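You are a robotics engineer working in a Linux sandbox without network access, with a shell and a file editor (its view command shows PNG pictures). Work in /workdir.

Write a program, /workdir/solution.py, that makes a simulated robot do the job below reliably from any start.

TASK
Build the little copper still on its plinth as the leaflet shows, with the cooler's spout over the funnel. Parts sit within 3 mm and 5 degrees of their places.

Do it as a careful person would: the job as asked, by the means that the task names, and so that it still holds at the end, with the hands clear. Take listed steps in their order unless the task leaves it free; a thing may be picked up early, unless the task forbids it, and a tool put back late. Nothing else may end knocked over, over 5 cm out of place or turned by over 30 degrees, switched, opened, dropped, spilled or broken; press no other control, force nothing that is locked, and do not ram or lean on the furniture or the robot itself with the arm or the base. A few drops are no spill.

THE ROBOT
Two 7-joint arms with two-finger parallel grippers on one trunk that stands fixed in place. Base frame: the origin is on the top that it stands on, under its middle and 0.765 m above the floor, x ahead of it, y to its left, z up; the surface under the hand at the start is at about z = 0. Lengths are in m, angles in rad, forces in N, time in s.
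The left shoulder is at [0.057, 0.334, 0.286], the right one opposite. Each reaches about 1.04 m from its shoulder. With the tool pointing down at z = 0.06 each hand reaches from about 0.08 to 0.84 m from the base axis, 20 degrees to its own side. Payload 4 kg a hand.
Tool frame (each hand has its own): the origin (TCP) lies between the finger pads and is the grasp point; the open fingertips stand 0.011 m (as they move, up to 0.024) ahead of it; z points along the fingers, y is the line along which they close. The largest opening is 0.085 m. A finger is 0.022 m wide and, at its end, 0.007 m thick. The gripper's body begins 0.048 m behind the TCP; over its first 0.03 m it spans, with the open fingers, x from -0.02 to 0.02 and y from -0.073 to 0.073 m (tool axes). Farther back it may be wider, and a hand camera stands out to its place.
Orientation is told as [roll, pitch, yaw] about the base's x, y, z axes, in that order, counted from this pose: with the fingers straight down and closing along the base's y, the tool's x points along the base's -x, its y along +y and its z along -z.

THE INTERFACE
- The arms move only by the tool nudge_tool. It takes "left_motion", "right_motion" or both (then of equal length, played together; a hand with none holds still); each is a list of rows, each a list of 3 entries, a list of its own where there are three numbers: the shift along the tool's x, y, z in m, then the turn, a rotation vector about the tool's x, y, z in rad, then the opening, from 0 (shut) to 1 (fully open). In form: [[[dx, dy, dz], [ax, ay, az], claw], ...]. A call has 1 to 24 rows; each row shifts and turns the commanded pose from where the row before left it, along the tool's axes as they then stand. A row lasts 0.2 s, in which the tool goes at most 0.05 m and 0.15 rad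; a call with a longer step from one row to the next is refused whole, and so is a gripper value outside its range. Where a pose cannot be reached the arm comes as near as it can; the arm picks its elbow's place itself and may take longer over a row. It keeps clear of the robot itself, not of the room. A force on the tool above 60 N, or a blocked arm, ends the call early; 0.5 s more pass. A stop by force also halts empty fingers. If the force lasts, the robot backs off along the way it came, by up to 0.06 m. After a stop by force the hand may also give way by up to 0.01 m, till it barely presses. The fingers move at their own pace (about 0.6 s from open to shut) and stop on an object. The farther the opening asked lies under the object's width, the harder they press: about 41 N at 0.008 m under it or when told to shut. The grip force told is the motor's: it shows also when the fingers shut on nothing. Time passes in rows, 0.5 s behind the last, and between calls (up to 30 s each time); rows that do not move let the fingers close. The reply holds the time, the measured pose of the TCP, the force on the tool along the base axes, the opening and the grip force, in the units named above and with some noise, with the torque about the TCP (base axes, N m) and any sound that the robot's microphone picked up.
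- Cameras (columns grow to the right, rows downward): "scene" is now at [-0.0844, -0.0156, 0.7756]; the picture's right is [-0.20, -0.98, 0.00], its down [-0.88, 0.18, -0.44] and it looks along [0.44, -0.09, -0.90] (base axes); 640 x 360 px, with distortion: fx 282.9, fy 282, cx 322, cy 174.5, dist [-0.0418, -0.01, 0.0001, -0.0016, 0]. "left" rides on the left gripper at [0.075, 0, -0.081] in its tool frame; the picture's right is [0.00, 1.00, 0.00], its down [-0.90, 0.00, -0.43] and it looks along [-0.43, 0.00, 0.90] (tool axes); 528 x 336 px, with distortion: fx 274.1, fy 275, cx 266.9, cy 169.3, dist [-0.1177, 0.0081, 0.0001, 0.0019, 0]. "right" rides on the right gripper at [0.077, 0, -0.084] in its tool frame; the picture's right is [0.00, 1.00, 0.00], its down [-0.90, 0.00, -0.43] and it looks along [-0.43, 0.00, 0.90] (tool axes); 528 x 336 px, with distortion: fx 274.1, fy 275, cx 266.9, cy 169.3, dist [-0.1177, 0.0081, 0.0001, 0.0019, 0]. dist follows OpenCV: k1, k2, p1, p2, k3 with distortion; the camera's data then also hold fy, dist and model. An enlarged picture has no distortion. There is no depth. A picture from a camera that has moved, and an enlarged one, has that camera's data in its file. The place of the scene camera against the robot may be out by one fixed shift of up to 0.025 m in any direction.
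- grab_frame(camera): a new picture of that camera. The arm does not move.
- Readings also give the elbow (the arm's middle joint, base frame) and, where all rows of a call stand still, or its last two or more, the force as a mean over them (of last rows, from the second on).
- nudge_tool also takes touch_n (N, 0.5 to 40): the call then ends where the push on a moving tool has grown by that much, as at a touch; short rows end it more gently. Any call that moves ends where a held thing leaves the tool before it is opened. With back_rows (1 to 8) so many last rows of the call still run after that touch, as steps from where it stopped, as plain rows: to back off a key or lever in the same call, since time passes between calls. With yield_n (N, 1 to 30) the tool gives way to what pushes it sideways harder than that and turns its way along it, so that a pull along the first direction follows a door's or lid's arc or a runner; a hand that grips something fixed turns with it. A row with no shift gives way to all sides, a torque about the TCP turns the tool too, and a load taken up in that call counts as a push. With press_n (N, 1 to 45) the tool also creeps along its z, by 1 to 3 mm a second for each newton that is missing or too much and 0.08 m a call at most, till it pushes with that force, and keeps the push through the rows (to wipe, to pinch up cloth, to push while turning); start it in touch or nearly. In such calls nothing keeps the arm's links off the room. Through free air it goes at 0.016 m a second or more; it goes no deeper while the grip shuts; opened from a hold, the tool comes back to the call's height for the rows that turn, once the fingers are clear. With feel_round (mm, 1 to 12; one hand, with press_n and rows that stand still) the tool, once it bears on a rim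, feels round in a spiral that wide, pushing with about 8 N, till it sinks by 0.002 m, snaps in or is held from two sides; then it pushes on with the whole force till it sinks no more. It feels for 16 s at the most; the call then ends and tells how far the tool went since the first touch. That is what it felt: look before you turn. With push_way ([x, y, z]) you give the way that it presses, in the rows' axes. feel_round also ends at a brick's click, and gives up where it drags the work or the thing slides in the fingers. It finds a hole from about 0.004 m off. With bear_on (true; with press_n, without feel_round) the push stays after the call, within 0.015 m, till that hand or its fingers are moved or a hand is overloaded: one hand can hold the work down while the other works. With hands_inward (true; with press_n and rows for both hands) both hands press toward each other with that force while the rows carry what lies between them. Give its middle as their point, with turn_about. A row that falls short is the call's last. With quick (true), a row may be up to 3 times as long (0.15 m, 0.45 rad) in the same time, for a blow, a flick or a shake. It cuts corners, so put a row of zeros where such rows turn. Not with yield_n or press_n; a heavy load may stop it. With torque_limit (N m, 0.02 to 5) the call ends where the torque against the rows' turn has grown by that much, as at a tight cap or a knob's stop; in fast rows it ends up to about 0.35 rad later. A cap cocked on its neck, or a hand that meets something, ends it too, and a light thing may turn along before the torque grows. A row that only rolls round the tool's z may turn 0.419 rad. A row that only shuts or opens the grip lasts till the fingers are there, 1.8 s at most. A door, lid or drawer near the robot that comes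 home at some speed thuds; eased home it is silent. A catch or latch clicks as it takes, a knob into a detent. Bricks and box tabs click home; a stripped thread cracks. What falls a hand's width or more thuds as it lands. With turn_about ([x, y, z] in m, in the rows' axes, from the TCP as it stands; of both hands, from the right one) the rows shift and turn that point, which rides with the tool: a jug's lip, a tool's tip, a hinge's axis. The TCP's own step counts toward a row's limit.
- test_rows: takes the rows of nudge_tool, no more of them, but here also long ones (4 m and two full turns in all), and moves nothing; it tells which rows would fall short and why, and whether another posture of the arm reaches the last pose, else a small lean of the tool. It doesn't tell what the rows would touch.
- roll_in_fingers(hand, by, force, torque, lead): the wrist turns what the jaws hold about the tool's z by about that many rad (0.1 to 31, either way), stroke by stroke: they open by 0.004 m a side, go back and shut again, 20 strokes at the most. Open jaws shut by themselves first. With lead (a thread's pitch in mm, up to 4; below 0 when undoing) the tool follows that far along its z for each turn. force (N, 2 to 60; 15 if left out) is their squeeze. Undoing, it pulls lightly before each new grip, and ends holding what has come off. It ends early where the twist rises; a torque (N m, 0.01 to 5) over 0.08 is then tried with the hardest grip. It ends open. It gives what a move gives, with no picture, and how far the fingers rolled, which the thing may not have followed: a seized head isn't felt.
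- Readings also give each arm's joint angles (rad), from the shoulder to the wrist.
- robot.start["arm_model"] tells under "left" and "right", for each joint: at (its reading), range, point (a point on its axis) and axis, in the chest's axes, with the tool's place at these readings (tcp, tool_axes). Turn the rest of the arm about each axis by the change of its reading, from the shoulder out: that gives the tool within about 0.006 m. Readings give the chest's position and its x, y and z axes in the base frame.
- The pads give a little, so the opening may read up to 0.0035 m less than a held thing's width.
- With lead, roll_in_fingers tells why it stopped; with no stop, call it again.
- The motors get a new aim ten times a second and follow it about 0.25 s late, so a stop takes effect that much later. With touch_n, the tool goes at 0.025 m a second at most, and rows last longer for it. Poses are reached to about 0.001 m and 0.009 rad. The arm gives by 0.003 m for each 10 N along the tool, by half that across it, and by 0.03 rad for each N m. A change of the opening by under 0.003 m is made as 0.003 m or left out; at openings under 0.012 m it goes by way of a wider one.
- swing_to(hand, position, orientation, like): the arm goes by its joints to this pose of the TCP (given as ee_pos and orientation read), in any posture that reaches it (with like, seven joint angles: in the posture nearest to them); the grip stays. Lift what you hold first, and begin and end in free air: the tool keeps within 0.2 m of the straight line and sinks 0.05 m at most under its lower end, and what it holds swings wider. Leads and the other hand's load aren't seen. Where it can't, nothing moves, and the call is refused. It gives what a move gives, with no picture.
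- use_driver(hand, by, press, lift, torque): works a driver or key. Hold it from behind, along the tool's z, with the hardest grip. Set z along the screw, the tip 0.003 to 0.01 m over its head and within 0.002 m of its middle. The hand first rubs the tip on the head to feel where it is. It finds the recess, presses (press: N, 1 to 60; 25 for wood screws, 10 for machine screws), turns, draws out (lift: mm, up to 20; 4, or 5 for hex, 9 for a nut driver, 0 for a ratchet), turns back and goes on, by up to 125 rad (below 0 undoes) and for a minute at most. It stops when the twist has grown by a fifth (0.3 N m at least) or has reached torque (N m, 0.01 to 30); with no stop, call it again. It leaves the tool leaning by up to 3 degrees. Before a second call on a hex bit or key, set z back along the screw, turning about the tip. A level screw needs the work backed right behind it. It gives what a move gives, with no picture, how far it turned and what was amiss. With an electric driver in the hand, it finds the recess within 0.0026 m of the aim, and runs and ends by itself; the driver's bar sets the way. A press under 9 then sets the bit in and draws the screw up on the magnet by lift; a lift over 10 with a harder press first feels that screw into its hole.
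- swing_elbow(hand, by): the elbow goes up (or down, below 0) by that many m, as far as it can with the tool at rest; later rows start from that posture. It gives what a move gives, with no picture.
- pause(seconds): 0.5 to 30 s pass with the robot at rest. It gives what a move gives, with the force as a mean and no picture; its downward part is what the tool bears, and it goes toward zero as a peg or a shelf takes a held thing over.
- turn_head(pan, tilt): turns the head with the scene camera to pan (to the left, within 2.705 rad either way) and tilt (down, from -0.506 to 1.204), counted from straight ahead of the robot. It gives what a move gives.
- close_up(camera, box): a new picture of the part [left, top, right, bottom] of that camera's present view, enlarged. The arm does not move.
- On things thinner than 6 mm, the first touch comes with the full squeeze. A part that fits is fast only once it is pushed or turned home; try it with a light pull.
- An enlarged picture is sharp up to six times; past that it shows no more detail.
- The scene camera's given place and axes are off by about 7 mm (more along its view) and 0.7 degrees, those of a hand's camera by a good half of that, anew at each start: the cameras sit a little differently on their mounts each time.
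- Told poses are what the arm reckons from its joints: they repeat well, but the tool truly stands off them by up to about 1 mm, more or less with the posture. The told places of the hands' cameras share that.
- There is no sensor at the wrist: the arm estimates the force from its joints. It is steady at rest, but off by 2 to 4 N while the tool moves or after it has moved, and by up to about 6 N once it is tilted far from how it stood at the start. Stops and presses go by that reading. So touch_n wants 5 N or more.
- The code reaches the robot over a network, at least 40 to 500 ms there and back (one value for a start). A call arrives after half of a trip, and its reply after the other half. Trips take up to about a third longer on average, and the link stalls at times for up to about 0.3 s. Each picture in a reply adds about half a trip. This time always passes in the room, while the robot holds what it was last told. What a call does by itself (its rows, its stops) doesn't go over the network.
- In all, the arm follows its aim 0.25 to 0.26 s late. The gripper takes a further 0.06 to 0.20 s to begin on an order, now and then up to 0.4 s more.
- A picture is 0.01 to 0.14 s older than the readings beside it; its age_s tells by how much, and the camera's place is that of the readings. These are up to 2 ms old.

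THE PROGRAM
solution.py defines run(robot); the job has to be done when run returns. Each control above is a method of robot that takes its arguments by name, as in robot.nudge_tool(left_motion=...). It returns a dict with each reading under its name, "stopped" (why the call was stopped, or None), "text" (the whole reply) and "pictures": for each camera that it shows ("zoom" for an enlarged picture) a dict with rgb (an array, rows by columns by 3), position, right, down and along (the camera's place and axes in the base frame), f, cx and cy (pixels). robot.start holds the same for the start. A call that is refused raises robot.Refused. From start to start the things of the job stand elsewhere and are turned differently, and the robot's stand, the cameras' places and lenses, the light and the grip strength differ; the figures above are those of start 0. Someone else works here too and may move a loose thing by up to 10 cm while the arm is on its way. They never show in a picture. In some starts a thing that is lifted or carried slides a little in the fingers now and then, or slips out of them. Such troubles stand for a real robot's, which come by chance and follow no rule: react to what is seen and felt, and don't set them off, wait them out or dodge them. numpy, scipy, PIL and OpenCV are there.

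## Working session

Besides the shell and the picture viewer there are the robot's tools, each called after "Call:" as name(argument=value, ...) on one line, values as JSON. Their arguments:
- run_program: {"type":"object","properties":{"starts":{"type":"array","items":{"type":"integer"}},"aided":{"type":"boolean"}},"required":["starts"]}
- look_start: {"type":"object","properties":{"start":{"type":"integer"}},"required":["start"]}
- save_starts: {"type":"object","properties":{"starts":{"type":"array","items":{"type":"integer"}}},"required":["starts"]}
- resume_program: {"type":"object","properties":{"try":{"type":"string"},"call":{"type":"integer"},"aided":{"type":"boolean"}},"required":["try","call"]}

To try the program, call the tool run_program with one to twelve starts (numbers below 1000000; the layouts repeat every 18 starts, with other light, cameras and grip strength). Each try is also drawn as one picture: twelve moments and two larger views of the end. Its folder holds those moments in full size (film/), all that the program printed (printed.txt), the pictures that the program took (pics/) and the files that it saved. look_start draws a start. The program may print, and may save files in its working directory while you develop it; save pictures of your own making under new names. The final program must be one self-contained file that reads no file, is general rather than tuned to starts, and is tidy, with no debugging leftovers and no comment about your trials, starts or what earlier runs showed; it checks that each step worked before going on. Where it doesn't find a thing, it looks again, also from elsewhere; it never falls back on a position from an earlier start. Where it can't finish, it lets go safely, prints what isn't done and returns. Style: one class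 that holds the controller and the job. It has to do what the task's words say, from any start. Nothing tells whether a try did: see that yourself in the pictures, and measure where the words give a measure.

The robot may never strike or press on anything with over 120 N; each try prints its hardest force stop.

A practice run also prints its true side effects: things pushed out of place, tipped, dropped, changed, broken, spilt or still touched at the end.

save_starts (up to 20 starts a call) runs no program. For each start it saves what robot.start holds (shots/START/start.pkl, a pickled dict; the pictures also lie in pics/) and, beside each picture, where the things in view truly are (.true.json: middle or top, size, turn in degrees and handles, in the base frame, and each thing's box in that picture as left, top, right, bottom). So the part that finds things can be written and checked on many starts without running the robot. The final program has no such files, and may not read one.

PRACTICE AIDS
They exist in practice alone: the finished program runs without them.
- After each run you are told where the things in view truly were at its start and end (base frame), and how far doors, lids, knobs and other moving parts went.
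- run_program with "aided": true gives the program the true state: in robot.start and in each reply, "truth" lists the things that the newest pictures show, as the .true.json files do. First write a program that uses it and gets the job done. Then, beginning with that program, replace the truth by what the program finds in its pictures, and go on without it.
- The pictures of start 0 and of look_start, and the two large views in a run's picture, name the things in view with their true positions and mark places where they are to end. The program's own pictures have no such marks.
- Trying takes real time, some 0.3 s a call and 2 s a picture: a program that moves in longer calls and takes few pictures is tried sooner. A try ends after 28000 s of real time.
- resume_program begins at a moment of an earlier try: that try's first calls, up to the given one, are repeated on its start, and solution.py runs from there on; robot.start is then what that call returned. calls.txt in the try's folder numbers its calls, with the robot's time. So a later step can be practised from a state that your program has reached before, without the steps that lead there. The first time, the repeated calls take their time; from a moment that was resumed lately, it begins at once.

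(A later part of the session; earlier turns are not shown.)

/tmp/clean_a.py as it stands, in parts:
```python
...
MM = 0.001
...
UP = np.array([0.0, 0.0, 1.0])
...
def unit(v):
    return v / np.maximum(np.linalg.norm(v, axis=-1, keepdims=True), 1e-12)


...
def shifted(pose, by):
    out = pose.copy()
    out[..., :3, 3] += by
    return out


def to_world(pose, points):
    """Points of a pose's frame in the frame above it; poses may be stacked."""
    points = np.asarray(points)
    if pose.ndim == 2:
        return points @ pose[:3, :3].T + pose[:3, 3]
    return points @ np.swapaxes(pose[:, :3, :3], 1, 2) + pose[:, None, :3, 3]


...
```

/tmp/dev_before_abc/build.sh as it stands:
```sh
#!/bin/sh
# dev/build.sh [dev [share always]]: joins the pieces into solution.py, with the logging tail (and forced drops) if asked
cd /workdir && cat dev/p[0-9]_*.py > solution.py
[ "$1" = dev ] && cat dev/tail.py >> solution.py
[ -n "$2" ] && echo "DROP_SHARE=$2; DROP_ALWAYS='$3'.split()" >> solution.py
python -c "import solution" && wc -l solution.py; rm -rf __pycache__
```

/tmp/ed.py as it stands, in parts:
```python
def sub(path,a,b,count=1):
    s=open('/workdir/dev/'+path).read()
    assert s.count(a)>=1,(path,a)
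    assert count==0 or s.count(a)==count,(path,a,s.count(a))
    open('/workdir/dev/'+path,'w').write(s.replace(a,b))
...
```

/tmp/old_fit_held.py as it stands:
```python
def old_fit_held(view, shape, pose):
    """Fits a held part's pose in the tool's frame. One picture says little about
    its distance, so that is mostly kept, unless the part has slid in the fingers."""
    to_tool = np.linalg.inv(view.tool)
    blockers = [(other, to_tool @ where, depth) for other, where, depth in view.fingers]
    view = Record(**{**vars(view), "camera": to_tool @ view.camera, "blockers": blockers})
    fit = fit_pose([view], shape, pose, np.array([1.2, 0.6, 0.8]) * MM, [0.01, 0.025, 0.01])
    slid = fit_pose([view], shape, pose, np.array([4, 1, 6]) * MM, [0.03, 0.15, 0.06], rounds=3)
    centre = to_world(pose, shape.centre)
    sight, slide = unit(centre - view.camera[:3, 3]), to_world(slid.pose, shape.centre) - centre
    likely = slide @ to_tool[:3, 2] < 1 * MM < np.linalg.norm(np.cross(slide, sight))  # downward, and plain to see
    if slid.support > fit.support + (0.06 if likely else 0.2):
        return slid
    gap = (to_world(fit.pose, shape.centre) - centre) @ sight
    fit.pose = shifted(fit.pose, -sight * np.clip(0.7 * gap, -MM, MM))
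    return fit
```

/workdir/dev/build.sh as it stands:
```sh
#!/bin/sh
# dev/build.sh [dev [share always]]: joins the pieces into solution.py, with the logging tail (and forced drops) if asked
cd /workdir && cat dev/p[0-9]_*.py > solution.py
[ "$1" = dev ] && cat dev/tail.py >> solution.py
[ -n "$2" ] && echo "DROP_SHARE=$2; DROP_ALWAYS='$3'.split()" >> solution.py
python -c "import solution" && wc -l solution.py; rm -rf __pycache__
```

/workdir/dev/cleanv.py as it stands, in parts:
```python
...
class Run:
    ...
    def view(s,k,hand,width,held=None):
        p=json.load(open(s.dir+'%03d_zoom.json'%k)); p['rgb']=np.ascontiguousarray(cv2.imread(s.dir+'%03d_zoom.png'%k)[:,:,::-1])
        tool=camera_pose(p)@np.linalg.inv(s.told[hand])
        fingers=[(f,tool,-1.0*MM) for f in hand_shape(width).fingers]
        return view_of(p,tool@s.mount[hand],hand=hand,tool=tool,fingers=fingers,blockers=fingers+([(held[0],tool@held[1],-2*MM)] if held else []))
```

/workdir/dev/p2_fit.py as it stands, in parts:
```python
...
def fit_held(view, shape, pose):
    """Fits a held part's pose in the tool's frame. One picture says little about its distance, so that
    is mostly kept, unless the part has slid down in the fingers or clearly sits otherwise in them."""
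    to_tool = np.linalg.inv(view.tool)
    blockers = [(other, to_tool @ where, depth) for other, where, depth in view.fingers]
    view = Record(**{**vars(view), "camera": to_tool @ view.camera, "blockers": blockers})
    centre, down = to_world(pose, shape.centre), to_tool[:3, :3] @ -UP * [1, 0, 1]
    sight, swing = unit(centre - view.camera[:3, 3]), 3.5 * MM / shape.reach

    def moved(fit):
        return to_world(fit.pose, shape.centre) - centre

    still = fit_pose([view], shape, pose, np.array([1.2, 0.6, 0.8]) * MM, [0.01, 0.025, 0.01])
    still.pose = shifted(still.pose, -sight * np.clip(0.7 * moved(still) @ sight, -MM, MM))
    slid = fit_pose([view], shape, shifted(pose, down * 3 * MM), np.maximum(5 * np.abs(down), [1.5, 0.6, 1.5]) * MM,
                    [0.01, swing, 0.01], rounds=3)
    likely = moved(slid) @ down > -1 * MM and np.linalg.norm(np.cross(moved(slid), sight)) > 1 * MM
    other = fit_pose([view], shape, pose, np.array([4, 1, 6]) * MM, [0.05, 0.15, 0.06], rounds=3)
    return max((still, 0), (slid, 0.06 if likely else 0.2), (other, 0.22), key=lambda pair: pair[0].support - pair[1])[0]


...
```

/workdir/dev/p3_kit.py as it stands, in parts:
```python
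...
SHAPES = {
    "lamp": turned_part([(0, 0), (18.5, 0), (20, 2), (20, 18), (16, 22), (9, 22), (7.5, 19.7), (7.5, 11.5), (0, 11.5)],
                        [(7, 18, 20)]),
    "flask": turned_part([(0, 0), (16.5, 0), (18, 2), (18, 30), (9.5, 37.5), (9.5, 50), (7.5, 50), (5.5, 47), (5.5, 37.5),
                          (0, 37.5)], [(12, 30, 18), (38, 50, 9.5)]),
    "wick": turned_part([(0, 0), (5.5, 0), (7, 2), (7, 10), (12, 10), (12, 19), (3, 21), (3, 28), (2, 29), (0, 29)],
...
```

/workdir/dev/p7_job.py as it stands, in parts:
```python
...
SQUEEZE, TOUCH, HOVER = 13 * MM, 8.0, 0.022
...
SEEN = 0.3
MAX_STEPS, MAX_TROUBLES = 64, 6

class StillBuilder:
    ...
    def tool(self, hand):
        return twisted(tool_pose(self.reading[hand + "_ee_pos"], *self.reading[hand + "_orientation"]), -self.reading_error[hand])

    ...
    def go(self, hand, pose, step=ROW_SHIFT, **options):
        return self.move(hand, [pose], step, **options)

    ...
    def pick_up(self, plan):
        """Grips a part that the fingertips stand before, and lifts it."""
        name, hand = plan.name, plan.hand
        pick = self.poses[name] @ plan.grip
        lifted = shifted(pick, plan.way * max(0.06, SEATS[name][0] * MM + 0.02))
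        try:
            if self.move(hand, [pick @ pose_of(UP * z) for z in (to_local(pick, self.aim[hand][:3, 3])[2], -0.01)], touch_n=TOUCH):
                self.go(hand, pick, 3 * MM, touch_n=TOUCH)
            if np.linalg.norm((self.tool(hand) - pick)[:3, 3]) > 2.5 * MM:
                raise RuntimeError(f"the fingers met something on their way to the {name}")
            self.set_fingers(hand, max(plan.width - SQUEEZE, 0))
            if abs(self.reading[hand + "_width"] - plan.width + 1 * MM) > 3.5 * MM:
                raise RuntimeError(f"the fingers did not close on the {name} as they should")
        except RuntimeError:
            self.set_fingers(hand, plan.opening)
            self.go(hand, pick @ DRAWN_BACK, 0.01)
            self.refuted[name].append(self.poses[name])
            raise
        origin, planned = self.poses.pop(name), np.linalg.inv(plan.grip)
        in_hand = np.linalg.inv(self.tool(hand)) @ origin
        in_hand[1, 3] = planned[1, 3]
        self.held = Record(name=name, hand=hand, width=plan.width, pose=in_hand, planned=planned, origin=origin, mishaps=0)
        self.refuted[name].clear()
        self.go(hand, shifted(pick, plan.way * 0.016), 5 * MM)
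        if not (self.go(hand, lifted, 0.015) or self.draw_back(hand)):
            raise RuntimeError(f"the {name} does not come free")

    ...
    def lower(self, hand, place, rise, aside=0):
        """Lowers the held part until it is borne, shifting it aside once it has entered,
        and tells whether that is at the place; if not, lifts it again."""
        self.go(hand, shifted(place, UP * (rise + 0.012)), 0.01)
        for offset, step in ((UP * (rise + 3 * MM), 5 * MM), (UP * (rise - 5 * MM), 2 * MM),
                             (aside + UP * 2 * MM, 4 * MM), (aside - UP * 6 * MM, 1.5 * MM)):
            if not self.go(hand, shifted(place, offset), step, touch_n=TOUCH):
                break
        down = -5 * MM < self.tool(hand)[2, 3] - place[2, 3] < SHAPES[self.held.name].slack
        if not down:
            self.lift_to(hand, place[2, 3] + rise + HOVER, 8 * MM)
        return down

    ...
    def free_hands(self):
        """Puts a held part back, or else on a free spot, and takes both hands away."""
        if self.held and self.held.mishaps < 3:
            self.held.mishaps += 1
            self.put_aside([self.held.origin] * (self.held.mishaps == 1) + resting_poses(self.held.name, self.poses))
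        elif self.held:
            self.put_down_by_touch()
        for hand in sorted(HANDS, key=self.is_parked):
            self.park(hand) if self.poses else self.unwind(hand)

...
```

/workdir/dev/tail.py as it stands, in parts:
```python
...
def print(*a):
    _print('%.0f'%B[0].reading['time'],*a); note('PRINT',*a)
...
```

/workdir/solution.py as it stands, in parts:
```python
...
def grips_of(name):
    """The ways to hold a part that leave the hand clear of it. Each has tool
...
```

```bash
cd /workdir && cat dev/p6_plan.py
```

```text
# ---------------------------------------------------------------- planning

HOME_YAW = 150 * DEG
HOME = tool_pose((0.22, 0.63, 0.36), yaw=HOME_YAW)
PARKED = {hand: for_hand(hand, HOME) for hand in HANDS}
HOME_JOINTS = [-1.08, 0.07, 0.0, 1.62, 0.0, 1.45, 1.6]
PILLAR = shape_of(lathe([(0, 0), (55, 0), (55, 700), (0, 700)]))
PILLARS = [(PILLAR, pose_of(foot)) for foot in ((0.057, 0.334, 0), (0.057, -0.334, 0), (-0.03, 0, 0))]
IDLE_HAND = shape_of(block((-60, -80, -340), (100, 80, 15), 40))
SPINS = np.array([spun(angle) for angle in np.arange(0, 360, 15) * DEG])
STAND_OFF, ASIDE_RISE = 0.07, 0.013
DRAWN_BACK = pose_of(UP * -STAND_OFF)
OPEN_SPOT = np.array([0.4, 0.15])
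CRUISE = 0.105  # clears any loose part, wherever it has been put
SPARE, RELEASE_SPARE = (16 * MM, 9 * MM), 8 * MM
COMFORT, FAIR_COST, REGRIP_COST = 8 * MM, 4.5, 1.0
TAKING, PUTTING = 0, 1


def gaps_to(obstacles, points, room):
    """For stacked sets of points, how much more than their room they keep from each obstacle."""
    low, high = points.min(axis=(0, 1)), points.max(axis=(0, 1))
    gaps = np.ones((len(obstacles), len(points)))
    for gap, (shape, pose) in zip(gaps, obstacles):
        centre = to_world(pose, shape.centre)
        if np.linalg.norm(centre - np.clip(centre, low, high)) < shape.reach + 0.03:
            local = to_local(pose, points)
            near = np.all(np.abs(local - shape.centre) < shape.high - shape.centre + 0.03, axis=-1)
            distance = np.ones(near.shape)
            distance[near] = distance_to(shape, local[near])
            gap[:] = (distance - room).min(axis=1)
    return gaps


def crowding(poses, skin, room, obstacles):
    """A cost for stacked poses of a skin that grows as it nears the table or a
    thing, and is infinite where it lacks its room."""
    points = to_world(poses, skin)
    gaps = np.vstack([(points[..., 2] - room).min(axis=1), gaps_to(obstacles, points, room)])
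    return np.where(gaps < 0, np.inf, np.maximum(1 - gaps / COMFORT, 0) ** 2).sum(axis=0)


def crowding_along(poses, opening, ways, lengths, obstacles, cost):
    """Adds to a cost the worst crowding of the hand as it draws away from each pose."""
    hand, worst = hand_shape(opening), np.zeros(len(poses))
    for length in lengths:
        left = np.isfinite(cost + worst)
        if left.any():
            there = shifted(poses, ways * length)[left]
            worst[left] = np.maximum(worst[left], crowding(there, hand.skin, hand.room, obstacles))
    return cost + worst


def posture_cost(hand, poses, way, length):
    """A cost for tool poses that lean or that come near the arm's limits, there or further along a way."""
    room = np.minimum(joint_room(hand, poses), joint_room(hand, shifted(poses, way * length)))
    lean = angle_between(poses[:, :3, 2], -UP)
    return np.where((room > 0.08) & (lean < 100 * DEG), 0.8 * (lean / (45 * DEG)) ** 1.5 + 2 * np.maximum(0.35 - room, 0), np.inf)


def grips_across(shape):
    """Grips across a part's cylinders: tool poses, width and a cost that favours a long line of contact."""
    for rank, (foot, top, radius) in enumerate(np.array(shape.grips) * MM):
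        heights = np.linspace(top - 4.5 * MM, foot + 4.5 * MM, 1 + int((top - foot) / (14 * MM)))
        line, tip, thin = UP * np.linspace(foot, top, 120)[:, None], tip_ahead(2 * radius), radius < 6 * MM
        depths, asides = ((3.2, 4.5, 7.5, 11), (0, 6, -8)) if thin else ((1.3, 2.5, 4.5, 7.5, 11), (0, 6))
        for height, depth, aside, lean in product(heights, depths, asides, range(-165, 181, 15)):
            base = tool_pose(UP * height, pitch=lean * DEG) @ pose_of((np.sign(np.sin(2 * lean * DEG)) * aside * MM, 0, depth * MM - tip))
            x, _, z = to_local(base, line).T
            contact = (top - foot) * np.mean((np.abs(x) < 10 * MM) & (z < tip) & (z > tip - 35 * MM)) / MM
            shallow = depth < 0.07 * min(abs(lean), 180 - abs(lean), 45 if thin else 60)
            if not (contact < 5.4 or shallow or (aside and (lean % 90 == 0 or top - foot > 15 * MM))):
                cost = 0.3 * rank + 0.04 * (max(16 - contact, 0) + max(7.5 - depth, 0) + abs(aside)) + 0.2 * max(8 - contact, 0) ** 2
                yield shape.grip_frames[rank] @ SPINS @ base, 2 * radius, cost


def grips_by_ends(shape):
    """Grips from end to end, for a part that has rolled against something."""
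    length = shape.high[2]
    for roll in (-90, 90):
        yield SPINS @ tool_pose(UP * length / 2, roll=roll * DEG) @ pose_of(UP * (6 * MM - tip_ahead(length))), length, 1.5


@cache
def grips_of(name):
    """The ways to hold a part that leave the hand clear of it. Each has tool
    poses in the part's frame, spun about the held cylinder, and their costs."""
    shape, grips = SHAPES[name], []
    for poses, width, cost in chain(grips_across(shape), grips_by_ends(shape) if name in FLAT_ENDED else []):
        trial = poses[:1] if shape.round else poses
        gaps = [gaps_to([(shape, np.eye(4))], to_world(shifted(trial, -trial[:, :3, 2] * back), hand.skin), hand.room * share)
                for hand, share, back in [(hand_shape(width + 3 * MM), 0.2, 0)]
                + [(hand_shape(width + SPARE[1]), 0.6, back) for back in np.arange(0, STAND_OFF, 0.01)]]
        cost = np.where(np.min(gaps, axis=(0, 1)) > 0, cost, np.inf) * np.ones(len(poses))
        if np.isfinite(cost).any():
            grips.append(Record(poses=poses, width=width, cost=cost))
    return grips


def way_out(shape, pose, parts):
    """The direction in which a part comes free of the others: straight up, unless one overhangs it."""
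    def scraping(way):
        points = to_world(np.array([shifted(pose, way * length) for length in np.arange(4, 70, 6) * MM]), shape.skin)
        return np.maximum(-gaps_to(parts, points, 0.5 * MM).min(axis=1), 0).sum() + 5 * MM * (1 - way[2]) ** 0.5

    return min(tilted((0, 25, 50))[:, :, 2], key=scraping)


def seat_of(name, poses):
    """Where a part belongs, from the poses of the things that take it."""
    _, *hosts = SEATS[name]
    points = np.array([to_world(poses[host], np.multiply(point, MM)) for host, point, _ in hosts])
    own = np.mean([point for _, _, point in hosts], axis=0) * MM
    yaw = heading(poses["plinth"]) if len(hosts) == 1 else np.arctan2(*(points[1] - points[0])[1::-1])
    return pose_of(points.mean(axis=0), UP * yaw) @ pose_of(-own)


def centring(name, poses):
    """A small shift from a part's seat toward its place in a still without play, so that the play does not add up."""
    ideal = {"plinth": poses["plinth"]}
    for part in SEATS:
        ideal[part] = seat_of(part, ideal)
    gap = (ideal[name] - seat_of(name, poses))[:3, 3] * [1, 1, 0]
    return unit(gap) * min(np.linalg.norm(gap), 1 * MM)


def alike(shape, a, b, shift, turn):
    """Whether two poses of a shape differ by less than this; a round shape's spin does not count."""
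    angle = angle_between(a[:3, 2], b[:3, 2]) if shape.round else np.linalg.norm(turn_between(a, b))
    return np.linalg.norm(to_world(a, shape.centre) - to_world(b, shape.centre)) < shift and angle < turn


def resting_poses(name, poses):
    """Poses at which a part can be put aside: on the freest spot of the bare table ahead
    of either tray, and for a pipe that has left them, in its bushes."""
    shape, stand = SHAPES[name], poses["cooler tray"] @ PIPE_STAND
    rests = [stand] if name == "pipe" and not (name in poses and alike(shape, poses[name], stand, 0.01, 10 * DEG)) else []
    taken = cKDTree(np.vstack([to_world(pose, SHAPES[other].skin) for other, pose in poses.items() if other != name])[:, :2])
    turns = [turn for tilt in RESTING_TILTS[name]
             for turn in turned([0] if shape.round and tilt % 180 == 0 else range(0, 360, 45), rolls=[-tilt])]
    for tray, side in (("boiler tray", 1), ("cooler tray", -1)):
        grid = to_world(poses[tray], np.array(list(product(range(190, 301, 10), range(-20, 71, 10), [0]))) * [MM, side * MM, 0])
        free = taken.query(grid[:, :2])[0]
        best = np.argmax(np.minimum(free, 0.1) - 0.1 * grid[:, 0])
        if free[best] > shape.reach + 0.01:
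            rests += [posed(shape, turn, grid[best] - UP * ((shape.skin - shape.centre) @ turn[2]).min()) for turn in turns]
    return rests


def taking_costs(picks, width, way, obstacles, cost):
    """Adds to a cost the crowding of the hand as it comes to a part and lifts it, for each spare opening."""
    cost = crowding_along(picks, width, way, (0, 0.012, 0.03, 0.05), obstacles, cost)
    return np.array([crowding_along(picks, width + spare, -picks[:, :3, 2], (0, 0.01, 0.022, 0.036, 0.052, STAND_OFF),
                                    obstacles, cost + 0.4 * rank) for rank, spare in enumerate(SPARE)])


def placing_cost(places, width, rise, obstacles, cost):
    """Adds to a cost the crowding of the hand as it lowers a part, lets go and draws back."""
    cost = crowding_along(places, width, UP, np.linspace(0, rise, 4), obstacles, cost)
    return crowding_along(places, width + RELEASE_SPARE, -places[:, :3, 2], (0, 0.015, 0.035, STAND_OFF), obstacles, cost)


def holding_costs(tools, grips, rise, shunned):
    """For tool poses by state, grip and spin: the costs of taking and of putting with either
    hand, and a first guess at the crowding, from the table alone. Grips like the
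    shunned tool poses are taken only for want of others."""
    hands = [hand_shape(grip.width) for grip in grips]
    guess = np.stack([2 * crowding(tools[:, g].reshape(-1, 4, 4), hand.skin[hand.hull], hand.room[hand.hull], [])
                      .reshape(len(tools), -1) + 0.15 for g, hand in enumerate(hands)], axis=1)
    own = np.zeros(guess.shape) + [grip.cost for grip in grips]
    own[0] += sum(np.sum(tools[0, ..., :3, :3] * tried[:3, :3], axis=(-1, -2)) > 2.7 for tried in shunned)
    able = np.isfinite(guess + own) & (tools[..., 2, 2] < 0.2)
    poses, costs = tools[able], np.full((2, *able.shape, len(HANDS)), np.inf)
    for h, hand in enumerate(HANDS):
        costs[TAKING, able, h] = (own[able] + posture_cost(hand, poses, -poses[:, :3, 2], STAND_OFF)
                                  + 3.5 * np.maximum(-SIDE[hand] * poses[:, 1, 3], 0) + 0.03 * np.abs(wrist_joints(hand, poses, 0)[3]))
        costs[PUTTING, able, h] = posture_cost(hand, poses, UP, rise + 0.05)
    return costs, guess


def cheapest_series(costs, goal):
    """The cost and the legs (from state, to state, hold) of the cheapest way from
    the first state to a goal, given the costs of taking and putting by state and hold."""
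    taking, putting = costs.reshape(2, len(goal), -1)
    to_go = np.where(goal, 0, np.inf)
    for _ in range(5):
        landing = putting + (to_go + REGRIP_COST * ~goal)[:, None]
        leaving = taking + landing.min(axis=0)
        to_go = np.where(goal, 0, leaving.min(axis=1))
    state, legs = 0, []
    while np.isfinite(to_go[0]) and not goal[state]:
        hold = leaving[state].argmin()
        legs.append((state, state := landing[:, hold].argmin(), np.unravel_index(hold, costs.shape[2:])))
    return to_go[0], legs


def plan_carry(name, pose, goals, rise, obstacles, rests=(), shunned=(), limit=30):
    """The first carry of the best series that takes a part from its pose, if need be by way
    of rests, to one of the goals, onto which it is lowered by rise; None if all cost over
    the limit. Crowding is worked out only for the holds of the series that looks best so far."""
    shape, grips, states = SHAPES[name], grips_of(name), np.array([pose, *rests, *goals])
    goal, way = np.arange(len(states)) > len(rests), way_out(shape, pose, [(s, p) for s, p in obstacles if s.grips])
    tools = states[:, None, None] @ np.array([grip.poses for grip in grips])
    plain, guess = holding_costs(tools, grips, rise, shunned)
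    costs, checked = plain + guess[..., None], {}
    while True:
        cost, legs = cheapest_series(costs.min(axis=3, keepdims=True) if shape.round else costs, goal)
        holds = {(phase, leg[phase], leg[2][0]) for leg in legs for phase in (TAKING, PUTTING)}
        if cost > limit or holds <= checked.keys():
            break
        for key in holds - checked.keys():
            phase, state, g = key
            start = np.where(np.isfinite(plain[key]).any(axis=1), 0, np.inf)
            checked[key] = (placing_cost(tools[state, g], grips[g].width, rise if goal[state] else ASIDE_RISE, obstacles, start)[None]
                            if phase == PUTTING else taking_costs(tools[state, g], grips[g].width, UP if state else way, obstacles, start))
            costs[key] = plain[key] + checked[key].min(axis=0)[:, None]
    if cost > limit:
        return None
    _, state, (g, spin, h) = legs[0]
    spin = costs[TAKING, 0, g, :, h].argmin() if shape.round else spin
    return Record(cost=cost, name=name, hand=HANDS[h], grip=grips[g].poses[spin], width=grips[g].width, way=way, goal=states[state],
                  opening=grips[g].width + SPARE[checked[TAKING, 0, g][:, spin].argmin()])


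def plan_place(held, tool, goals, rise, obstacles):
    """The tool pose that best brings a part, as it is held, to one of the goals,
    with that goal's index; earlier goals are preferred. None if there is none."""
    shape = SHAPES[held.name]
    spins = SPINS if shape.round else SPINS[:1]
    in_hand = held.planned if alike(shape, held.planned, held.pose, 3 * MM, 4 * DEG) else held.pose
    places = np.concatenate([goal @ spins for goal in goals]) @ np.linalg.inv(in_hand)
    index = np.arange(len(places)) // len(spins)
    cost = posture_cost(held.hand, places, UP, rise + 0.05) + 5 * (index > 0) - 0.1 * np.sum(places[:, :3, :3] * tool[:3, :3], axis=(1, 2))
    cost = placing_cost(places, held.width, rise, obstacles, cost)
    return Record(place=places[cost.argmin()], index=index[cost.argmin()]) if np.isfinite(cost.min()) else None


def obstacles_among(poses, *left_out):
    return PILLARS + [(SHAPES[name], pose) for name, pose in poses.items() if name not in left_out]


def plan_step(name, poses, loose, shunned):
    """The next carry toward seating a part: onto its seat if a fair grip allows it, else to a
    place where it can be gripped anew, else a carry of the loose part that is in the way."""
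    pose, seat, rise = poses[name], seat_of(name, poses), SEATS[name][0] * MM
    descent = to_world(np.array([shifted(seat, UP * height) for height in np.linspace(0, rise + 0.05, 8)]), SHAPES[name].skin)

    def seating(*left_out):
        obstacles = obstacles_among(poses, name, *left_out)
        if np.any(gaps_to([(SHAPES[other], poses[other]) for other in set(loose) - {name, *left_out}], descent, 10 * MM) < 0):
            return None
        return (plan_carry(name, pose, [seat], rise, obstacles, (), shunned[name], FAIR_COST)
                or plan_carry(name, pose, [seat], rise, obstacles, resting_poses(name, poses), shunned[name]))

    if plan := seating():
        return plan
    gaps = {other: min(np.linalg.norm(poses[other][:2, 3] - p[:2, 3]) for p in (pose, seat)) - SHAPES[other].reach
            for other in loose if other != name}
    near = [other for other in sorted(gaps, key=gaps.get) if gaps[other] < 0.1]
    if not near or not seating(*near):
        return None
    plans = (plan_carry(other, poses[other], resting_poses(other, poses), ASIDE_RISE, obstacles_among(poses, other), (), shunned[other])
             for other in chain(filter(seating, near), near))
    return next(filter(None, plans), None)


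def aimed(mount, target, yaw, pitch, distance):
    """The tool pose from which a camera on this mount sees a target, clear above the fingers."""
    pose = tool_pose((0, 0, 0), pitch=pitch * DEG, yaw=yaw * DEG)
    return shifted(pose, target - to_world(pose @ mount, unit(np.array([0, -0.2, 1])) * distance))


def plan_look(hand, mount, target, direction, distance, obstacles):
    """The cost and the tool pose of the best look at a target from about this direction and distance."""
    stops = list(product(range(0, 360, 20), (-30, -15, 0, 15, 30), distance * np.array([1, 1.2, 1.45, 1.75])))
    poses = np.array([aimed(mount, target, *stop) for stop in stops])
    sight = (poses @ mount)[:, :3, 3] - target
    cost = (posture_cost(hand, poses, UP, 0.05) + 4 * angle_between(sight, direction)
            + np.linalg.norm(sight, axis=1) / distance + np.where(poses[:, 2, 3] < CRUISE + 0.02, np.inf, 0))
    cost = crowding_along(poses, MAX_OPENING, UP, (-0.015, 0.02), obstacles, cost)
    return cost.min(), poses[cost.argmin()]


def plan_route(hand, start, end, opening, load, obstacles):
    """The lowest free path between two tool poses: up, across and down, if need be by
    way of the open middle of the table. The load holds points of a carried part in
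    the tool's frame. None if there is none."""
    shape = hand_shape(opening)
    skin, room = np.vstack([shape.skin, load]), np.r_[np.maximum(shape.room, 8 * MM), np.full(len(load), 9 * MM)]
    limit = min(0, joint_room(hand, start[None])[0] - 0.05)

    def free(path, first_room, last_room):
        fine = np.concatenate([straight(a, b, 0.015) for a, b in zip(path, path[1:])])
        rooms = np.linspace(first_room, last_room, len(fine) + 1)[1:]
        return joint_room(hand, fine).min() > limit and np.isfinite(crowding(fine, skin, rooms, obstacles)).all()

    def over(pose, height, load_room):
        """A free pose at this height, straight over a pose or else slanting toward the open table."""
        tight, snug = (np.r_[0.5 * shape.room, np.full(len(load), r)] for r in (load_room, 0))
        inward = unit(np.r_[OPEN_SPOT * [1, SIDE[hand]] - pose[:2, 3], 0])
        for drift in (0, 0.04, 0.1, 0.18):
            top = shifted(pose, UP * max(height - pose[2, 3], 0) + inward * drift)
            if free([top, top], room, room) and (free([top, pose], room, snug) if drift else free([top, pose], tight, tight)):
                return top
        return None

    def cruising(pose):
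        return pose[2, 3] + CRUISE - (skin @ pose[2, :3] + pose[2, 3]).min()

    lowest = min(start[2, 3], end[2, 3])
    if np.linalg.norm(end[:2, 3] - start[:2, 3]) > 0.08:
        lowest = max(lowest, cruising(start), cruising(end))
    for height in np.arange(lowest, 0.5, 0.02):
        if (first := over(start, height, -0.01)) is None or (last := over(end, height, 0)) is None:
            continue
        inward = [shifted(pose, [max(0.35 - pose[0, 3], 0), -0.3 * pose[1, 3], 0]) for pose in (first, last)]
        for stops in ([first, last], [first, inward[1], last], [first, inward[0], last], [first, *inward, last]):
            across = [pose for a, b in zip(stops, stops[1:]) for pose in sweep(hand, a, b)]
            if free([first, *across], room, room):
                return [first, first, *across, last, end]
    return None
```

```bash
cd /workdir && cat > /tmp/e1.py <<'EOF'
import sys; sys.path.insert(0,'/tmp')
from ed import *
sub('p2_fit.py','''    def moved(fit):
        return to_world(fit.pose, shape.centre) - centre
''','''    def moved(fit):
        return (to_world(fit.pose, shape.centre) - centre) * [1, 0, 1]
''')
sub('p2_fit.py','''    sight, swing = unit(centre - view.camera[:3, 3]), 3.5 * MM / shape.reach
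''','''    sight, swing = unit((centre - view.camera[:3, 3]) * [1, 0, 1]), 3.5 * MM / shape.reach
''')
sub('p7_job.py','''MAX_STEPS, MAX_TROUBLES = 64, 6''','''MAX_STEPS, MAX_TROUBLES = 96, 12''')
sub('p7_job.py','''        self.held = Record(name=name, hand=hand, width=plan.width, pose=in_hand, planned=planned, origin=origin, mishaps=0)
''','''        self.held = Record(name=name, hand=hand, width=plan.width, pose=in_hand, planned=planned, gripped=in_hand,
                           origin=origin, mishaps=0)
''')
sub('p7_job.py','''        and tells whether that is at the place; if not, lifts it again."""
        self.go(hand, shifted(place, UP * (rise + 0.012)), 0.01)
        for offset, step in ((UP * (rise + 3 * MM), 5 * MM), (UP * (rise - 5 * MM), 2 * MM),
                             (aside + UP * 2 * MM, 4 * MM), (aside - UP * 6 * MM, 1.5 * MM)):
            if not self.go(hand, shifted(place, offset), step, touch_n=TOUCH):
                break
        down = -5 * MM < self.tool(hand)[2, 3] - place[2, 3] < SHAPES[self.held.name].slack
''','''        and tells whether that is at the place; if not, lifts it again. A part that seems
        to have slid down in the fingers may go deeper by that much."""
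        shape = SHAPES[self.held.name]
        was, now = (to_world(place @ pose, shape.centre)[2] for pose in (self.held.gripped, self.held.pose))
        depth = 6 * MM + max(was - now, 0)
        self.go(hand, shifted(place, UP * (rise + 0.012)), 0.01)
        for offset, step in ((UP * (rise + 3 * MM), 5 * MM), (UP * (rise - 5 * MM), 2 * MM),
                             (aside + UP * 2 * MM, 4 * MM), (aside - UP * depth, 1.5 * MM)):
            if not self.go(hand, shifted(place, offset), step, touch_n=TOUCH):
                break
        down = 1 * MM - depth < self.tool(hand)[2, 3] - place[2, 3] < shape.slack
''')
sub('p7_job.py','''        if self.held and self.held.mishaps < 3:''','''        if self.held and self.held.mishaps < 2:''')
EOF
python /tmp/e1.py && cat /tmp/sl4.py | head -60; cat dev/tail.py | head -120
```

```text
import pickle,numpy as np
res=pickle.load(open('/tmp/sl1.pkl','rb'))+pickle.load(open('/tmp/sl2.pkl','rb'))
for pipe in (False,True):
    for kind in ('asis','blur','slide','blurslide'):
        rs=[r for r in res if r['kind']==kind and (r['name']=='pipe')==pipe]
        print('pipe' if pipe else 'rest',kind,len(rs),' | '.join('%s lat>1.5 %d >2.5 %d, z>2.5 %d >5 %d, minsup %.2f'%(k,(a[:,0]>1.5).sum(),(a[:,0]>2.5).sum(),(abs(a[:,1])>2.5).sum(),(abs(a[:,1])>5).sum(),a[:,2].min()) for k in ('old','new') for a in [np.array([r[k] for r in rs])]))
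for r in res:
    if r['kind']=='asis' and max(r['old'][0],abs(r['old'][1]),r['new'][0],abs(r['new'][1]))>2.4: print(r['run'],r['i'],r['name'],np.round(r['old'],2),np.round(r['new'],2))


# ======================= dev tail (logging only) =======================
import pickle, time, traceback
np.set_printoptions(precision=2, suppress=True, linewidth=200)
NAMES=dict(zip("lamp wick stove boiler seal column basket head flask funnel pedestal tub coil pipe thermometer plinth".split(),"spirit lamp,wick holder,still stove,still boiler,still seal ring,still column,lavender basket,still head,lavender water flask,tiny enamel funnel,cooler pedestal,little cooler tub,cooling coil,swan neck pipe,still thermometer,copper still plinth".split(',')))
LOG=[]; PICS=[]; TRUTH={}; B=[None]; T0=time.time()
def note(*a):
    LOG.append('%6.1f c%d '%(B[0].reading['time'],CALLS[0])+' '.join(str(x) for x in a))
def brief(*a):
    note(*a); print(*a)
def _wrap(name,after,before=None):
    f=getattr(StillBuilder,name)
    def g(self,*a,**k):
        ctx=before(self,*a,**k) if before else None
        r=f(self,*a,**k); after(self,r,ctx,*a,**k); return r
    setattr(StillBuilder,name,g)
def _truth(reply):
    for t in reply.get('truth') or []:
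        for k,v in NAMES.items():
            if v==t['name']: TRUTH[k]=t
class Spy:
    def __init__(self,robot): self._r=robot
    def __getattr__(self,n):
        f=getattr(self._r,n)
        if n in('start','Refused'): return f
        def g(*a,**k):
            b=B[0]
            if n=='nudge_tool' and b and b.held and b.held.name in DROP and b.held.hand+'_motion' in k:
                key=b.held.hand+'_motion'; rows=k[key]; DROP[b.held.name]-=len(rows)
                if DROP[b.held.name]<0:
                    r0=len(rows)+DROP.pop(b.held.name); claw=rows[0][2]; wide=min(1,(b.held.width+0.006)/MAX_OPENING); still=[[0,0,0],[0,0,0]]
                    k[key]=rows[:r0]+[still+[wide]]*3+[still+[claw]]*2; r=f(*a,**k); CALLS[0]+=1
                    note('INJECT',b.held.name,'z %.0f'%(r[b.held.hand+'_ee_pos'][2]*1000)); return r
            r=f(*a,**k); CALLS[0]+=1; _truth(r); return r
        return g
DROP={}; DROP_SHARE=0; DROP_ALWAYS=[]
CALLS=[0]
def _terr(name,P):
    t=TRUTH.get(name)
    return '' if not t else 'truth d %s tilt %s yaw %s'%((to_world(P,SHAPES[name].centre)-t['centre'])*1000,t.get('tilt'),t.get('yaw'))
def _d(name,A,C):
    c=SHAPES[name].centre; return '%s %s'%((to_world(C,c)-to_world(A,c))*1000,turn_between(A,C)/DEG)
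def _move(self,r,ctx,hand,path,step=0,**o):
    T=self.tool(hand); R=self.reading
    note('  move',hand[0],len(path),'touch' if o else '','ok' if r else 'SHORT %s'%str(R['stopped'])[:75],'z %.1f'%(T[2,3]*1000),'err',(T[:3,3]-path[-1][:3,3])*1000,turn_between(path[-1],T)*1000,'F',np.array(R[hand+'_ft_force']),'w %.1f/%.0f'%(R[hand+'_width']*1000,R[hand+'_grip_force']),'q',np.round(R[hand+'_joint angles'],1).tolist())
_wrap('move',_move)
def _look(self,v,ctx,hand,points=None,box=None):
    v.index=len(PICS)
    PICS.append(dict(jpg=cv2.imencode('.png',v.rgb)[1],f=v.f,middle=v.middle,camera=v.camera,tool=v.tool,hand=hand,width=self.reading[hand+'_width'],poses=dict(self.poses),built=list(self.built),held=self.held and dict(vars(self.held)),truth=dict(TRUTH),time=self.reading['time']))
    note('  look',hand[0],'#%d'%v.index,'f %.0f'%v.f,'rerr',self.reading_error[hand]*1000)
_wrap('look',_look)
_wrap('fit_loose',lambda self,r,ctx,views,name:note(' loose',name,'sup %.2f n %d'%(r.support,r.count),_d(name,self.poses[name],r.pose),'tilt %.1f'%(angle_between(r.pose[:3,2],UP)/DEG),_terr(name,r.pose)))
_wrap('confirm',lambda self,r,ctx,name,views:len(views)>1 and note(' STUDY',name,r,'pl %.2f'%LASTPL[0],(self.poses[name] if r else self.refuted[name][-1])[:3,3]*1000))
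_wrap('fit_seated',lambda self,r,ctx,views,name,pose:note(' seated',name,len(views),'sup %.2f n %d'%(r.support,r.count),_d(name,pose,r.pose),self.sits(name,r.pose),_terr(name,r.pose)))
LASTPL=[0]; _plaus=plausibility
def plausibility(*a):
    LASTPL[0]=_plaus(*a); return LASTPL[0]
_wrap('fit_standing',lambda self,r,ctx,views,name,pose,shift:note(' standing',name,'sup %.2f n %d'%(r.support,r.count),_d(name,pose,r.pose),_terr(name,r.pose)))
_wrap('find_yaw',lambda self,r,ctx,name:note(' yaw',name,_d(name,ctx,self.poses[name]),'%.1f'%(heading(self.poses[name])/DEG),_terr(name,self.poses[name])),lambda self,name:self.poses[name])
_wrap('lower',lambda self,r,ctx,hand,place,rise,aside=np.zeros(3):note(' LOWER',self.held.name,'aside',aside[:2]*1000,'above %.1f'%((self.tool(hand)-place)[2,3]*1000),'lateral',(self.tool(hand)-place)[:2,3]*1000,'F',np.array(self.reading[hand+'_ft_force']),_terr(self.held.name,self.tool(hand)@self.held.pose)))
_wrap('approach',lambda *a:None,lambda self,p:note('PLAN',p.name,p.hand,'cost %.1f w %.0f open %.0f lean %.0f>%.0f'%(p.cost,p.width*1000,p.opening*1000,angle_between((self.poses[p.name]@p.grip)[:3,2],-UP)/DEG,angle_between((p.goal@p.grip)[:3,2],-UP)/DEG),'goal',p.goal[:3,3]*1000,'real %.0f'%(time.time()-T0)))
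def _unmoved(self,views,names,occasion):
    out=[]
    for name in names:
        fit=fit_pose(views,SHAPES[name],self.poses[name],1.5*MM,0.02,self.others(name),rounds=1)
        if fit.count: out.append('%s %.2f/%d'%(name,fit.support,fit.count))
    note(' unmoved',', '.join(out))
_wrap('check_unmoved',lambda *a:None,_unmoved)
_fit_held=fit_held
def fit_held(view,shape,pose):
    r=_fit_held(view,shape,pose); n=B[0].held.name; note(' held',n,'sup %.2f n %d'%(r.support,r.count),_d(n,pose,r.pose),_terr(n,view.tool@r.pose)); return r
_identify=identify
def identify(views,names,*a):
    r=_identify(views,names,*a); note('IDENT',len(names),'->',{n:(np.round(p.pose[:3,3],3).tolist(),round(float(p.score),2)) for n,p in r.items()},'real %.0f'%(time.time()-T0)); return r
_calibrate=calibrate
def calibrate(*a):
    r=_calibrate(*a); note('CAL trust %.1f'%r[2],r[1][:3,3]*1000,heading(r[1])/DEG,[(c[:3,3]*1000,turn_between(np.eye(4),c)*1000) for c in r[0].values()]); return r
_print=print
def print(*a):
    _print('%.0f'%B[0].reading['time'],*a); note('PRINT',*a)
def run(robot):
    rng=np.random.default_rng(int(robot.start['pictures']['scene']['rgb'].sum()))
    DROP.update({n:int(rng.integers(3,15)) for n in SEATS if rng.random()<DROP_SHARE or n in DROP_ALWAYS})
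    B[0]=b=StillBuilder(Spy(robot))
    try: b.build()
    except Exception: note(traceback.format_exc()); _print(traceback.format_exc()[-400:])
    _print('built',len(b.built),'sim %.0f real %.0f'%(b.reading['time'],time.time()-T0))
    open('log.txt','w').write('\n'.join(LOG)+'\n'); pickle.dump(dict(pics=PICS,mount=b.mount,told=b.told_mount,poses=b.poses),open('log.pkl','wb'))
```

```bash
cd /workdir && export OMP_NUM_THREADS=1 OPENBLAS_NUM_THREADS=1 && dev/build.sh dev && cp solution.py /tmp/s_new.py && cd /tmp && python - <<'EOF'
import numpy as np
import s_new as N, clean_a as A
for M in (A,N):
    g=M.grips_of('pipe'); print(len(g), sum(np.isfinite(x.cost).sum() for x in g), min(x.cost.min() for x in g))
EOF
cat /tmp/sl3.py | head -50
```

```text
1965 solution.py
606 5822 0.0
605 5276 0.0
import sys; sys.path.insert(0,'/workdir/dev')
from cleanv import *
exec(open('/tmp/old_fit_held.py').read())
rng=np.random.default_rng(1)
def blur(v):
    rgb=cv2.GaussianBlur((v.rgb.astype(np.float32)/255)**2.2,(0,0),0.9*v.f/274)**(1/2.2)
    return view_of(dict(rgb=(rgb*255).astype(np.uint8),f=v.f,cx=v.middle[0],cy=v.middle[1]),v.camera,hand=v.hand,tool=v.tool,fingers=v.fingers)
res=[]
def case(run,i,name,kind,v,H,true):
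    S=SHAPES[name]; pts=np.array([[0.07,0,0],[-0.07,0,0.052]]) if name=='pipe' else np.zeros((1,3)); row=dict(run=run,i=i,name=name,kind=kind)
    for key,f in (('old',old_fit_held),('new',fit_held)):
        r=f(v,S,H); e=(to_world(v.tool@r.pose,pts)-to_world(v.tool@true,pts))*1000
        row[key]=(np.linalg.norm(e[:,:2],axis=1).max(),e[np.abs(e[:,2]).argmax(),2],r.support)
    res.append(row); return r
def cases(run,i,name,v,H,extra):
    r=case(run,i,name,'asis',v,H,H)
    if not extra or not alike(SHAPES[name],r.pose,H,2*MM,2*DEG): return
    vb=blur(v); case(run,i,name,'blur',vb,H,H)
    Hs=twisted(H,np.r_[v.tool[2,:3]*[1,0,1]*rng.choice([rng.uniform(2.5,7),rng.uniform(2.5,7),rng.uniform(7,12)])*MM,0,rng.normal()*0.02,0],np.zeros(3))
    case(run,i,name,'slide',v,Hs,H); case(run,i,name,'blurslide',vb,Hs,H)
for run in sys.argv[2:]:
    if run=='65':
        R=Run.__new__(Run); vars(R).update(pickle.load(open('/tmp/r65.pkl','rb'))); S=SHAPES['pipe']
        P=fit_resting([R.view(764,'right',0.027)],S,pose_of((0.4136,-0.2727,0.008),UP*-89*DEG),2*MM,0.06,[]).pose
        H=np.linalg.inv(shifted(R.view(770,'right',0.011).tool,-UP*0.0609))@P; H[1,3]=0
        for k in (770,776,786,796,806,817,824,827,834,837): cases(run,k,'pipe',R.view(k,'right',0.011),H,False)
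        continue
    L=load(run); pics=L['pics']
    for i,p in enumerate(pics[:-1]):
        h=p['held']
        if not h or h['hand']!=p['hand']: continue
        prev=pics[i-1]['held']; nxt=pics[i+1]['held']
        if prev and nxt and np.allclose(nxt['pose'],h['pose']): continue
        cases(run,i,h['name'],view(p),h['pose'],h['name']=='pipe' or rng.random()<0.3)
pickle.dump(res,open(sys.argv[1],'wb')); print('done',len(res))
```

```bash
cd /workdir && wc -l solution.py && grep -n "gripped\|MAX_STEPS, \|mishaps < " solution.py && tail -3 solution.py | cut -c1-160 && ls runs | tail -3
```

```text
1965 solution.py
1230:    place where it can be gripped anew, else a carry of the loose part that is in the way."""
1323:MAX_STEPS, MAX_TROUBLES = 96, 12
1664:        self.held = Record(name=name, hand=hand, width=plan.width, pose=in_hand, planned=planned, gripped=in_hand,
1730:        was, now = (to_world(place @ pose, shape.centre)[2] for pose in (self.held.gripped, self.held.pose))
1796:        if self.held and self.held.mishaps < 2:
    except Exception: note(traceback.format_exc()); _print(traceback.format_exc()[-400:])
    _print('built',len(b.built),'sim %.0f real %.0f'%(b.reading['time'],time.time()-T0))
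    open('log.txt','w').write('\n'.join(LOG)+'\n'); pickle.dump(dict(pics=PICS,mount=b.mount,told=b.told_mount,poses=b.poses),open('log.pkl','wb'))
029_start65
029_start66
029_start67
```

Call:
run_program(starts=[65,68,69])

```text
start 65: the program ran to its end; ended at 1405 s after 710 calls; force stops 0; side effects: none; picture: runs/031_start65/film.png
truly, at the start (base frame, m): copper still plinth middle [0.304, 0.002, 0.015], turned 71.0 degrees; spirit lamp middle [0.232, 0.222, 0.019], turned -72.0 degrees; wick holder middle [0.213, 0.328, 0.023], turned 4.0 degrees; still stove middle [0.201, 0.407, 0.031], turned -167.0 degrees; still boiler middle [0.43, 0.352, 0.046], turned -138.0 degrees; still seal ring middle [0.319, 0.355, 0.013], turned -92.0 degrees; still column middle [0.315, 0.207, 0.031], turned -92.0 degrees; lavender basket middle [0.45, 0.24, 0.034], turned -1.0 degrees; still head middle [0.327, -0.199, 0.038], turned -89.0 degrees; lavender water flask middle [0.181, -0.213, 0.033], turned 6.0 degrees; tiny enamel funnel middle [0.188, -0.269, 0.023], turned -89.0 degrees; cooler pedestal middle [0.255, -0.195, 0.048], turned 8.0 degrees; little cooler tub middle [0.237, -0.359, 0.042], turned 74.0 degrees; cooling coil middle [0.356, -0.372, 0.045], turned 89.0 degrees; swan neck pipe middle [0.413, -0.271, 0.051], turned -89.0 degrees; still thermometer middle [0.374, 0.22, 0.02], turned -111.0 degrees
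truly, at the end (base frame, m): copper still plinth middle [0.304, 0.002, 0.015], turned 71.0 degrees; still stove middle [0.262, -0.052, 0.049], turned -170.0 degrees; still boiler middle [0.262, -0.052, 0.106], turned -143.0 degrees; still seal ring middle [0.262, -0.051, 0.13], turned -97.0 degrees; still column middle [0.262, -0.052, 0.157], turned -95.0 degrees; lavender basket middle [0.261, -0.052, 0.169], turned -9.0 degrees; still head middle [0.263, -0.052, 0.203], turned -93.0 degrees; lavender water flask middle [0.362, 0.061, 0.047], turned 1.0 degrees; tiny enamel funnel middle [0.363, 0.061, 0.075], turned -135.0 degrees; cooler pedestal middle [0.307, 0.081, 0.062], turned -92.0 degrees; little cooler tub middle [0.323, 0.076, 0.128], turned 72.0 degrees; cooling coil middle [0.308, 0.08, 0.143], turned 71.0 degrees; swan neck pipe middle [0.285, 0.015, 0.212], turned 71.0 degrees; still thermometer middle [0.262, -0.052, 0.251], turned -40.0 degrees
369 the pedestal seems to have been moved
1405 The still is built.
built 15 sim 1405 real 2363

start 68: the program ran to its end; ended at 1222 s after 641 calls; force stops 0; side effects: none; picture: runs/031_start68/film.png
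truly, at the start (base frame, m): copper still plinth middle [0.281, 0.01, 0.015], turned -90.0 degrees; spirit lamp middle [0.231, 0.215, 0.019], turned -87.0 degrees; wick holder middle [0.262, 0.286, 0.023], turned -111.0 degrees; still stove middle [0.198, 0.369, 0.035], turned 120.0 degrees; still boiler middle [0.453, 0.35, 0.046], turned -155.0 degrees; still seal ring middle [0.297, 0.37, 0.013], turned 14.0 degrees; still column middle [0.338, 0.2, 0.031], turned 48.0 degrees; lavender basket middle [0.419, 0.236, 0.034], turned -87.0 degrees; still head middle [0.339, -0.258, 0.038], turned -2.0 degrees; lavender water flask middle [0.163, -0.174, 0.033], turned -37.0 degrees; tiny enamel funnel middle [0.189, -0.269, 0.023], turned -91.0 degrees; cooler pedestal middle [0.182, -0.424, 0.022], turned 0.0 degrees; little cooler tub middle [0.314, -0.354, 0.042], turned -76.0 degrees; cooling coil middle [0.258, -0.219, 0.045], turned 9.0 degrees; swan neck pipe middle [0.414, -0.279, 0.051], turned -91.0 degrees; still thermometer middle [0.332, 0.297, 0.02], turned -77.0 degrees
truly, at the end (base frame, m): copper still plinth middle [0.281, 0.01, 0.015], turned -90.0 degrees; still stove middle [0.302, 0.075, 0.049], turned 105.0 degrees; still boiler middle [0.302, 0.075, 0.106], turned -155.0 degrees; still seal ring middle [0.301, 0.076, 0.13], turned 11.0 degrees; still column middle [0.302, 0.075, 0.157], turned 48.0 degrees; lavender basket middle [0.302, 0.075, 0.169], turned -86.0 degrees; still head middle [0.301, 0.075, 0.203], turned -2.0 degrees; lavender water flask middle [0.245, -0.065, 0.047], turned -36.0 degrees; tiny enamel funnel middle [0.245, -0.064, 0.075], turned -88.0 degrees; cooler pedestal middle [0.303, -0.065, 0.062], turned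 52.0 degrees; little cooler tub middle [0.287, -0.065, 0.128], turned -90.0 degrees; cooling coil middle [0.303, -0.066, 0.143], turned -89.0 degrees; swan neck pipe middle [0.302, 0.005, 0.212], turned -89.0 degrees; still thermometer middle [0.301, 0.075, 0.251], turned -2.0 degrees
188 the lamp slipped out of the fingers
510 the pedestal slipped out of the fingers
1222 The still is built.
built 15 sim 1222 real 1684

start 69: the program ran to its end; ended at 964 s after 524 calls; force stops 0; side effects: none; picture: runs/031_start69/film.png
truly, at the start (base frame, m): copper still plinth middle [0.327, 0.001, 0.015], turned -105.0 degrees; spirit lamp middle [0.205, 0.21, 0.019], turned -91.0 degrees; wick holder middle [0.201, 0.281, 0.023], turned -91.0 degrees; still stove middle [0.208, 0.411, 0.032], turned -178.0 degrees; still boiler middle [0.411, 0.36, 0.046], turned 66.0 degrees; still seal ring middle [0.297, 0.357, 0.013], turned -91.0 degrees; still column middle [0.297, 0.209, 0.031], turned -91.0 degrees; lavender basket middle [0.393, 0.196, 0.034], turned -124.0 degrees; still head middle [0.353, -0.256, 0.038], turned -16.0 degrees; lavender water flask middle [0.237, -0.202, 0.033], turned 104.0 degrees; tiny enamel funnel middle [0.159, -0.187, 0.015], turned -132.0 degrees; cooler pedestal middle [0.209, -0.378, 0.048], turned 103.0 degrees; little cooler tub middle [0.32, -0.371, 0.042], turned 174.0 degrees; cooling coil middle [0.271, -0.272, 0.045], turned -91.0 degrees; swan neck pipe middle [0.414, -0.279, 0.051], turned -91.0 degrees; still thermometer middle [0.276, 0.282, 0.02], turned -91.0 degrees
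truly, at the end (base frame, m): copper still plinth middle [0.327, 0.001, 0.015], turned -105.0 degrees; still stove middle [0.365, 0.058, 0.049], turned -177.0 degrees; still boiler middle [0.365, 0.058, 0.106], turned 67.0 degrees; still seal ring middle [0.365, 0.058, 0.13], turned -94.0 degrees; still column middle [0.365, 0.058, 0.157], turned -91.0 degrees; lavender basket middle [0.364, 0.058, 0.169], turned -123.0 degrees; still head middle [0.365, 0.059, 0.203], turned -16.0 degrees; lavender water flask middle [0.274, -0.062, 0.047], turned 103.0 degrees; tiny enamel funnel middle [0.274, -0.063, 0.075], turned -136.0 degrees; cooler pedestal middle [0.33, -0.078, 0.062], turned 103.0 degrees; little cooler tub middle [0.313, -0.073, 0.128], turned -105.0 degrees; cooling coil middle [0.328, -0.077, 0.143], turned -105.0 degrees; swan neck pipe middle [0.347, -0.009, 0.212], turned -105.0 degrees; still thermometer middle [0.365, 0.059, 0.251], turned -16.0 degrees
964 The still is built.
built 15 sim 964 real 1395
```

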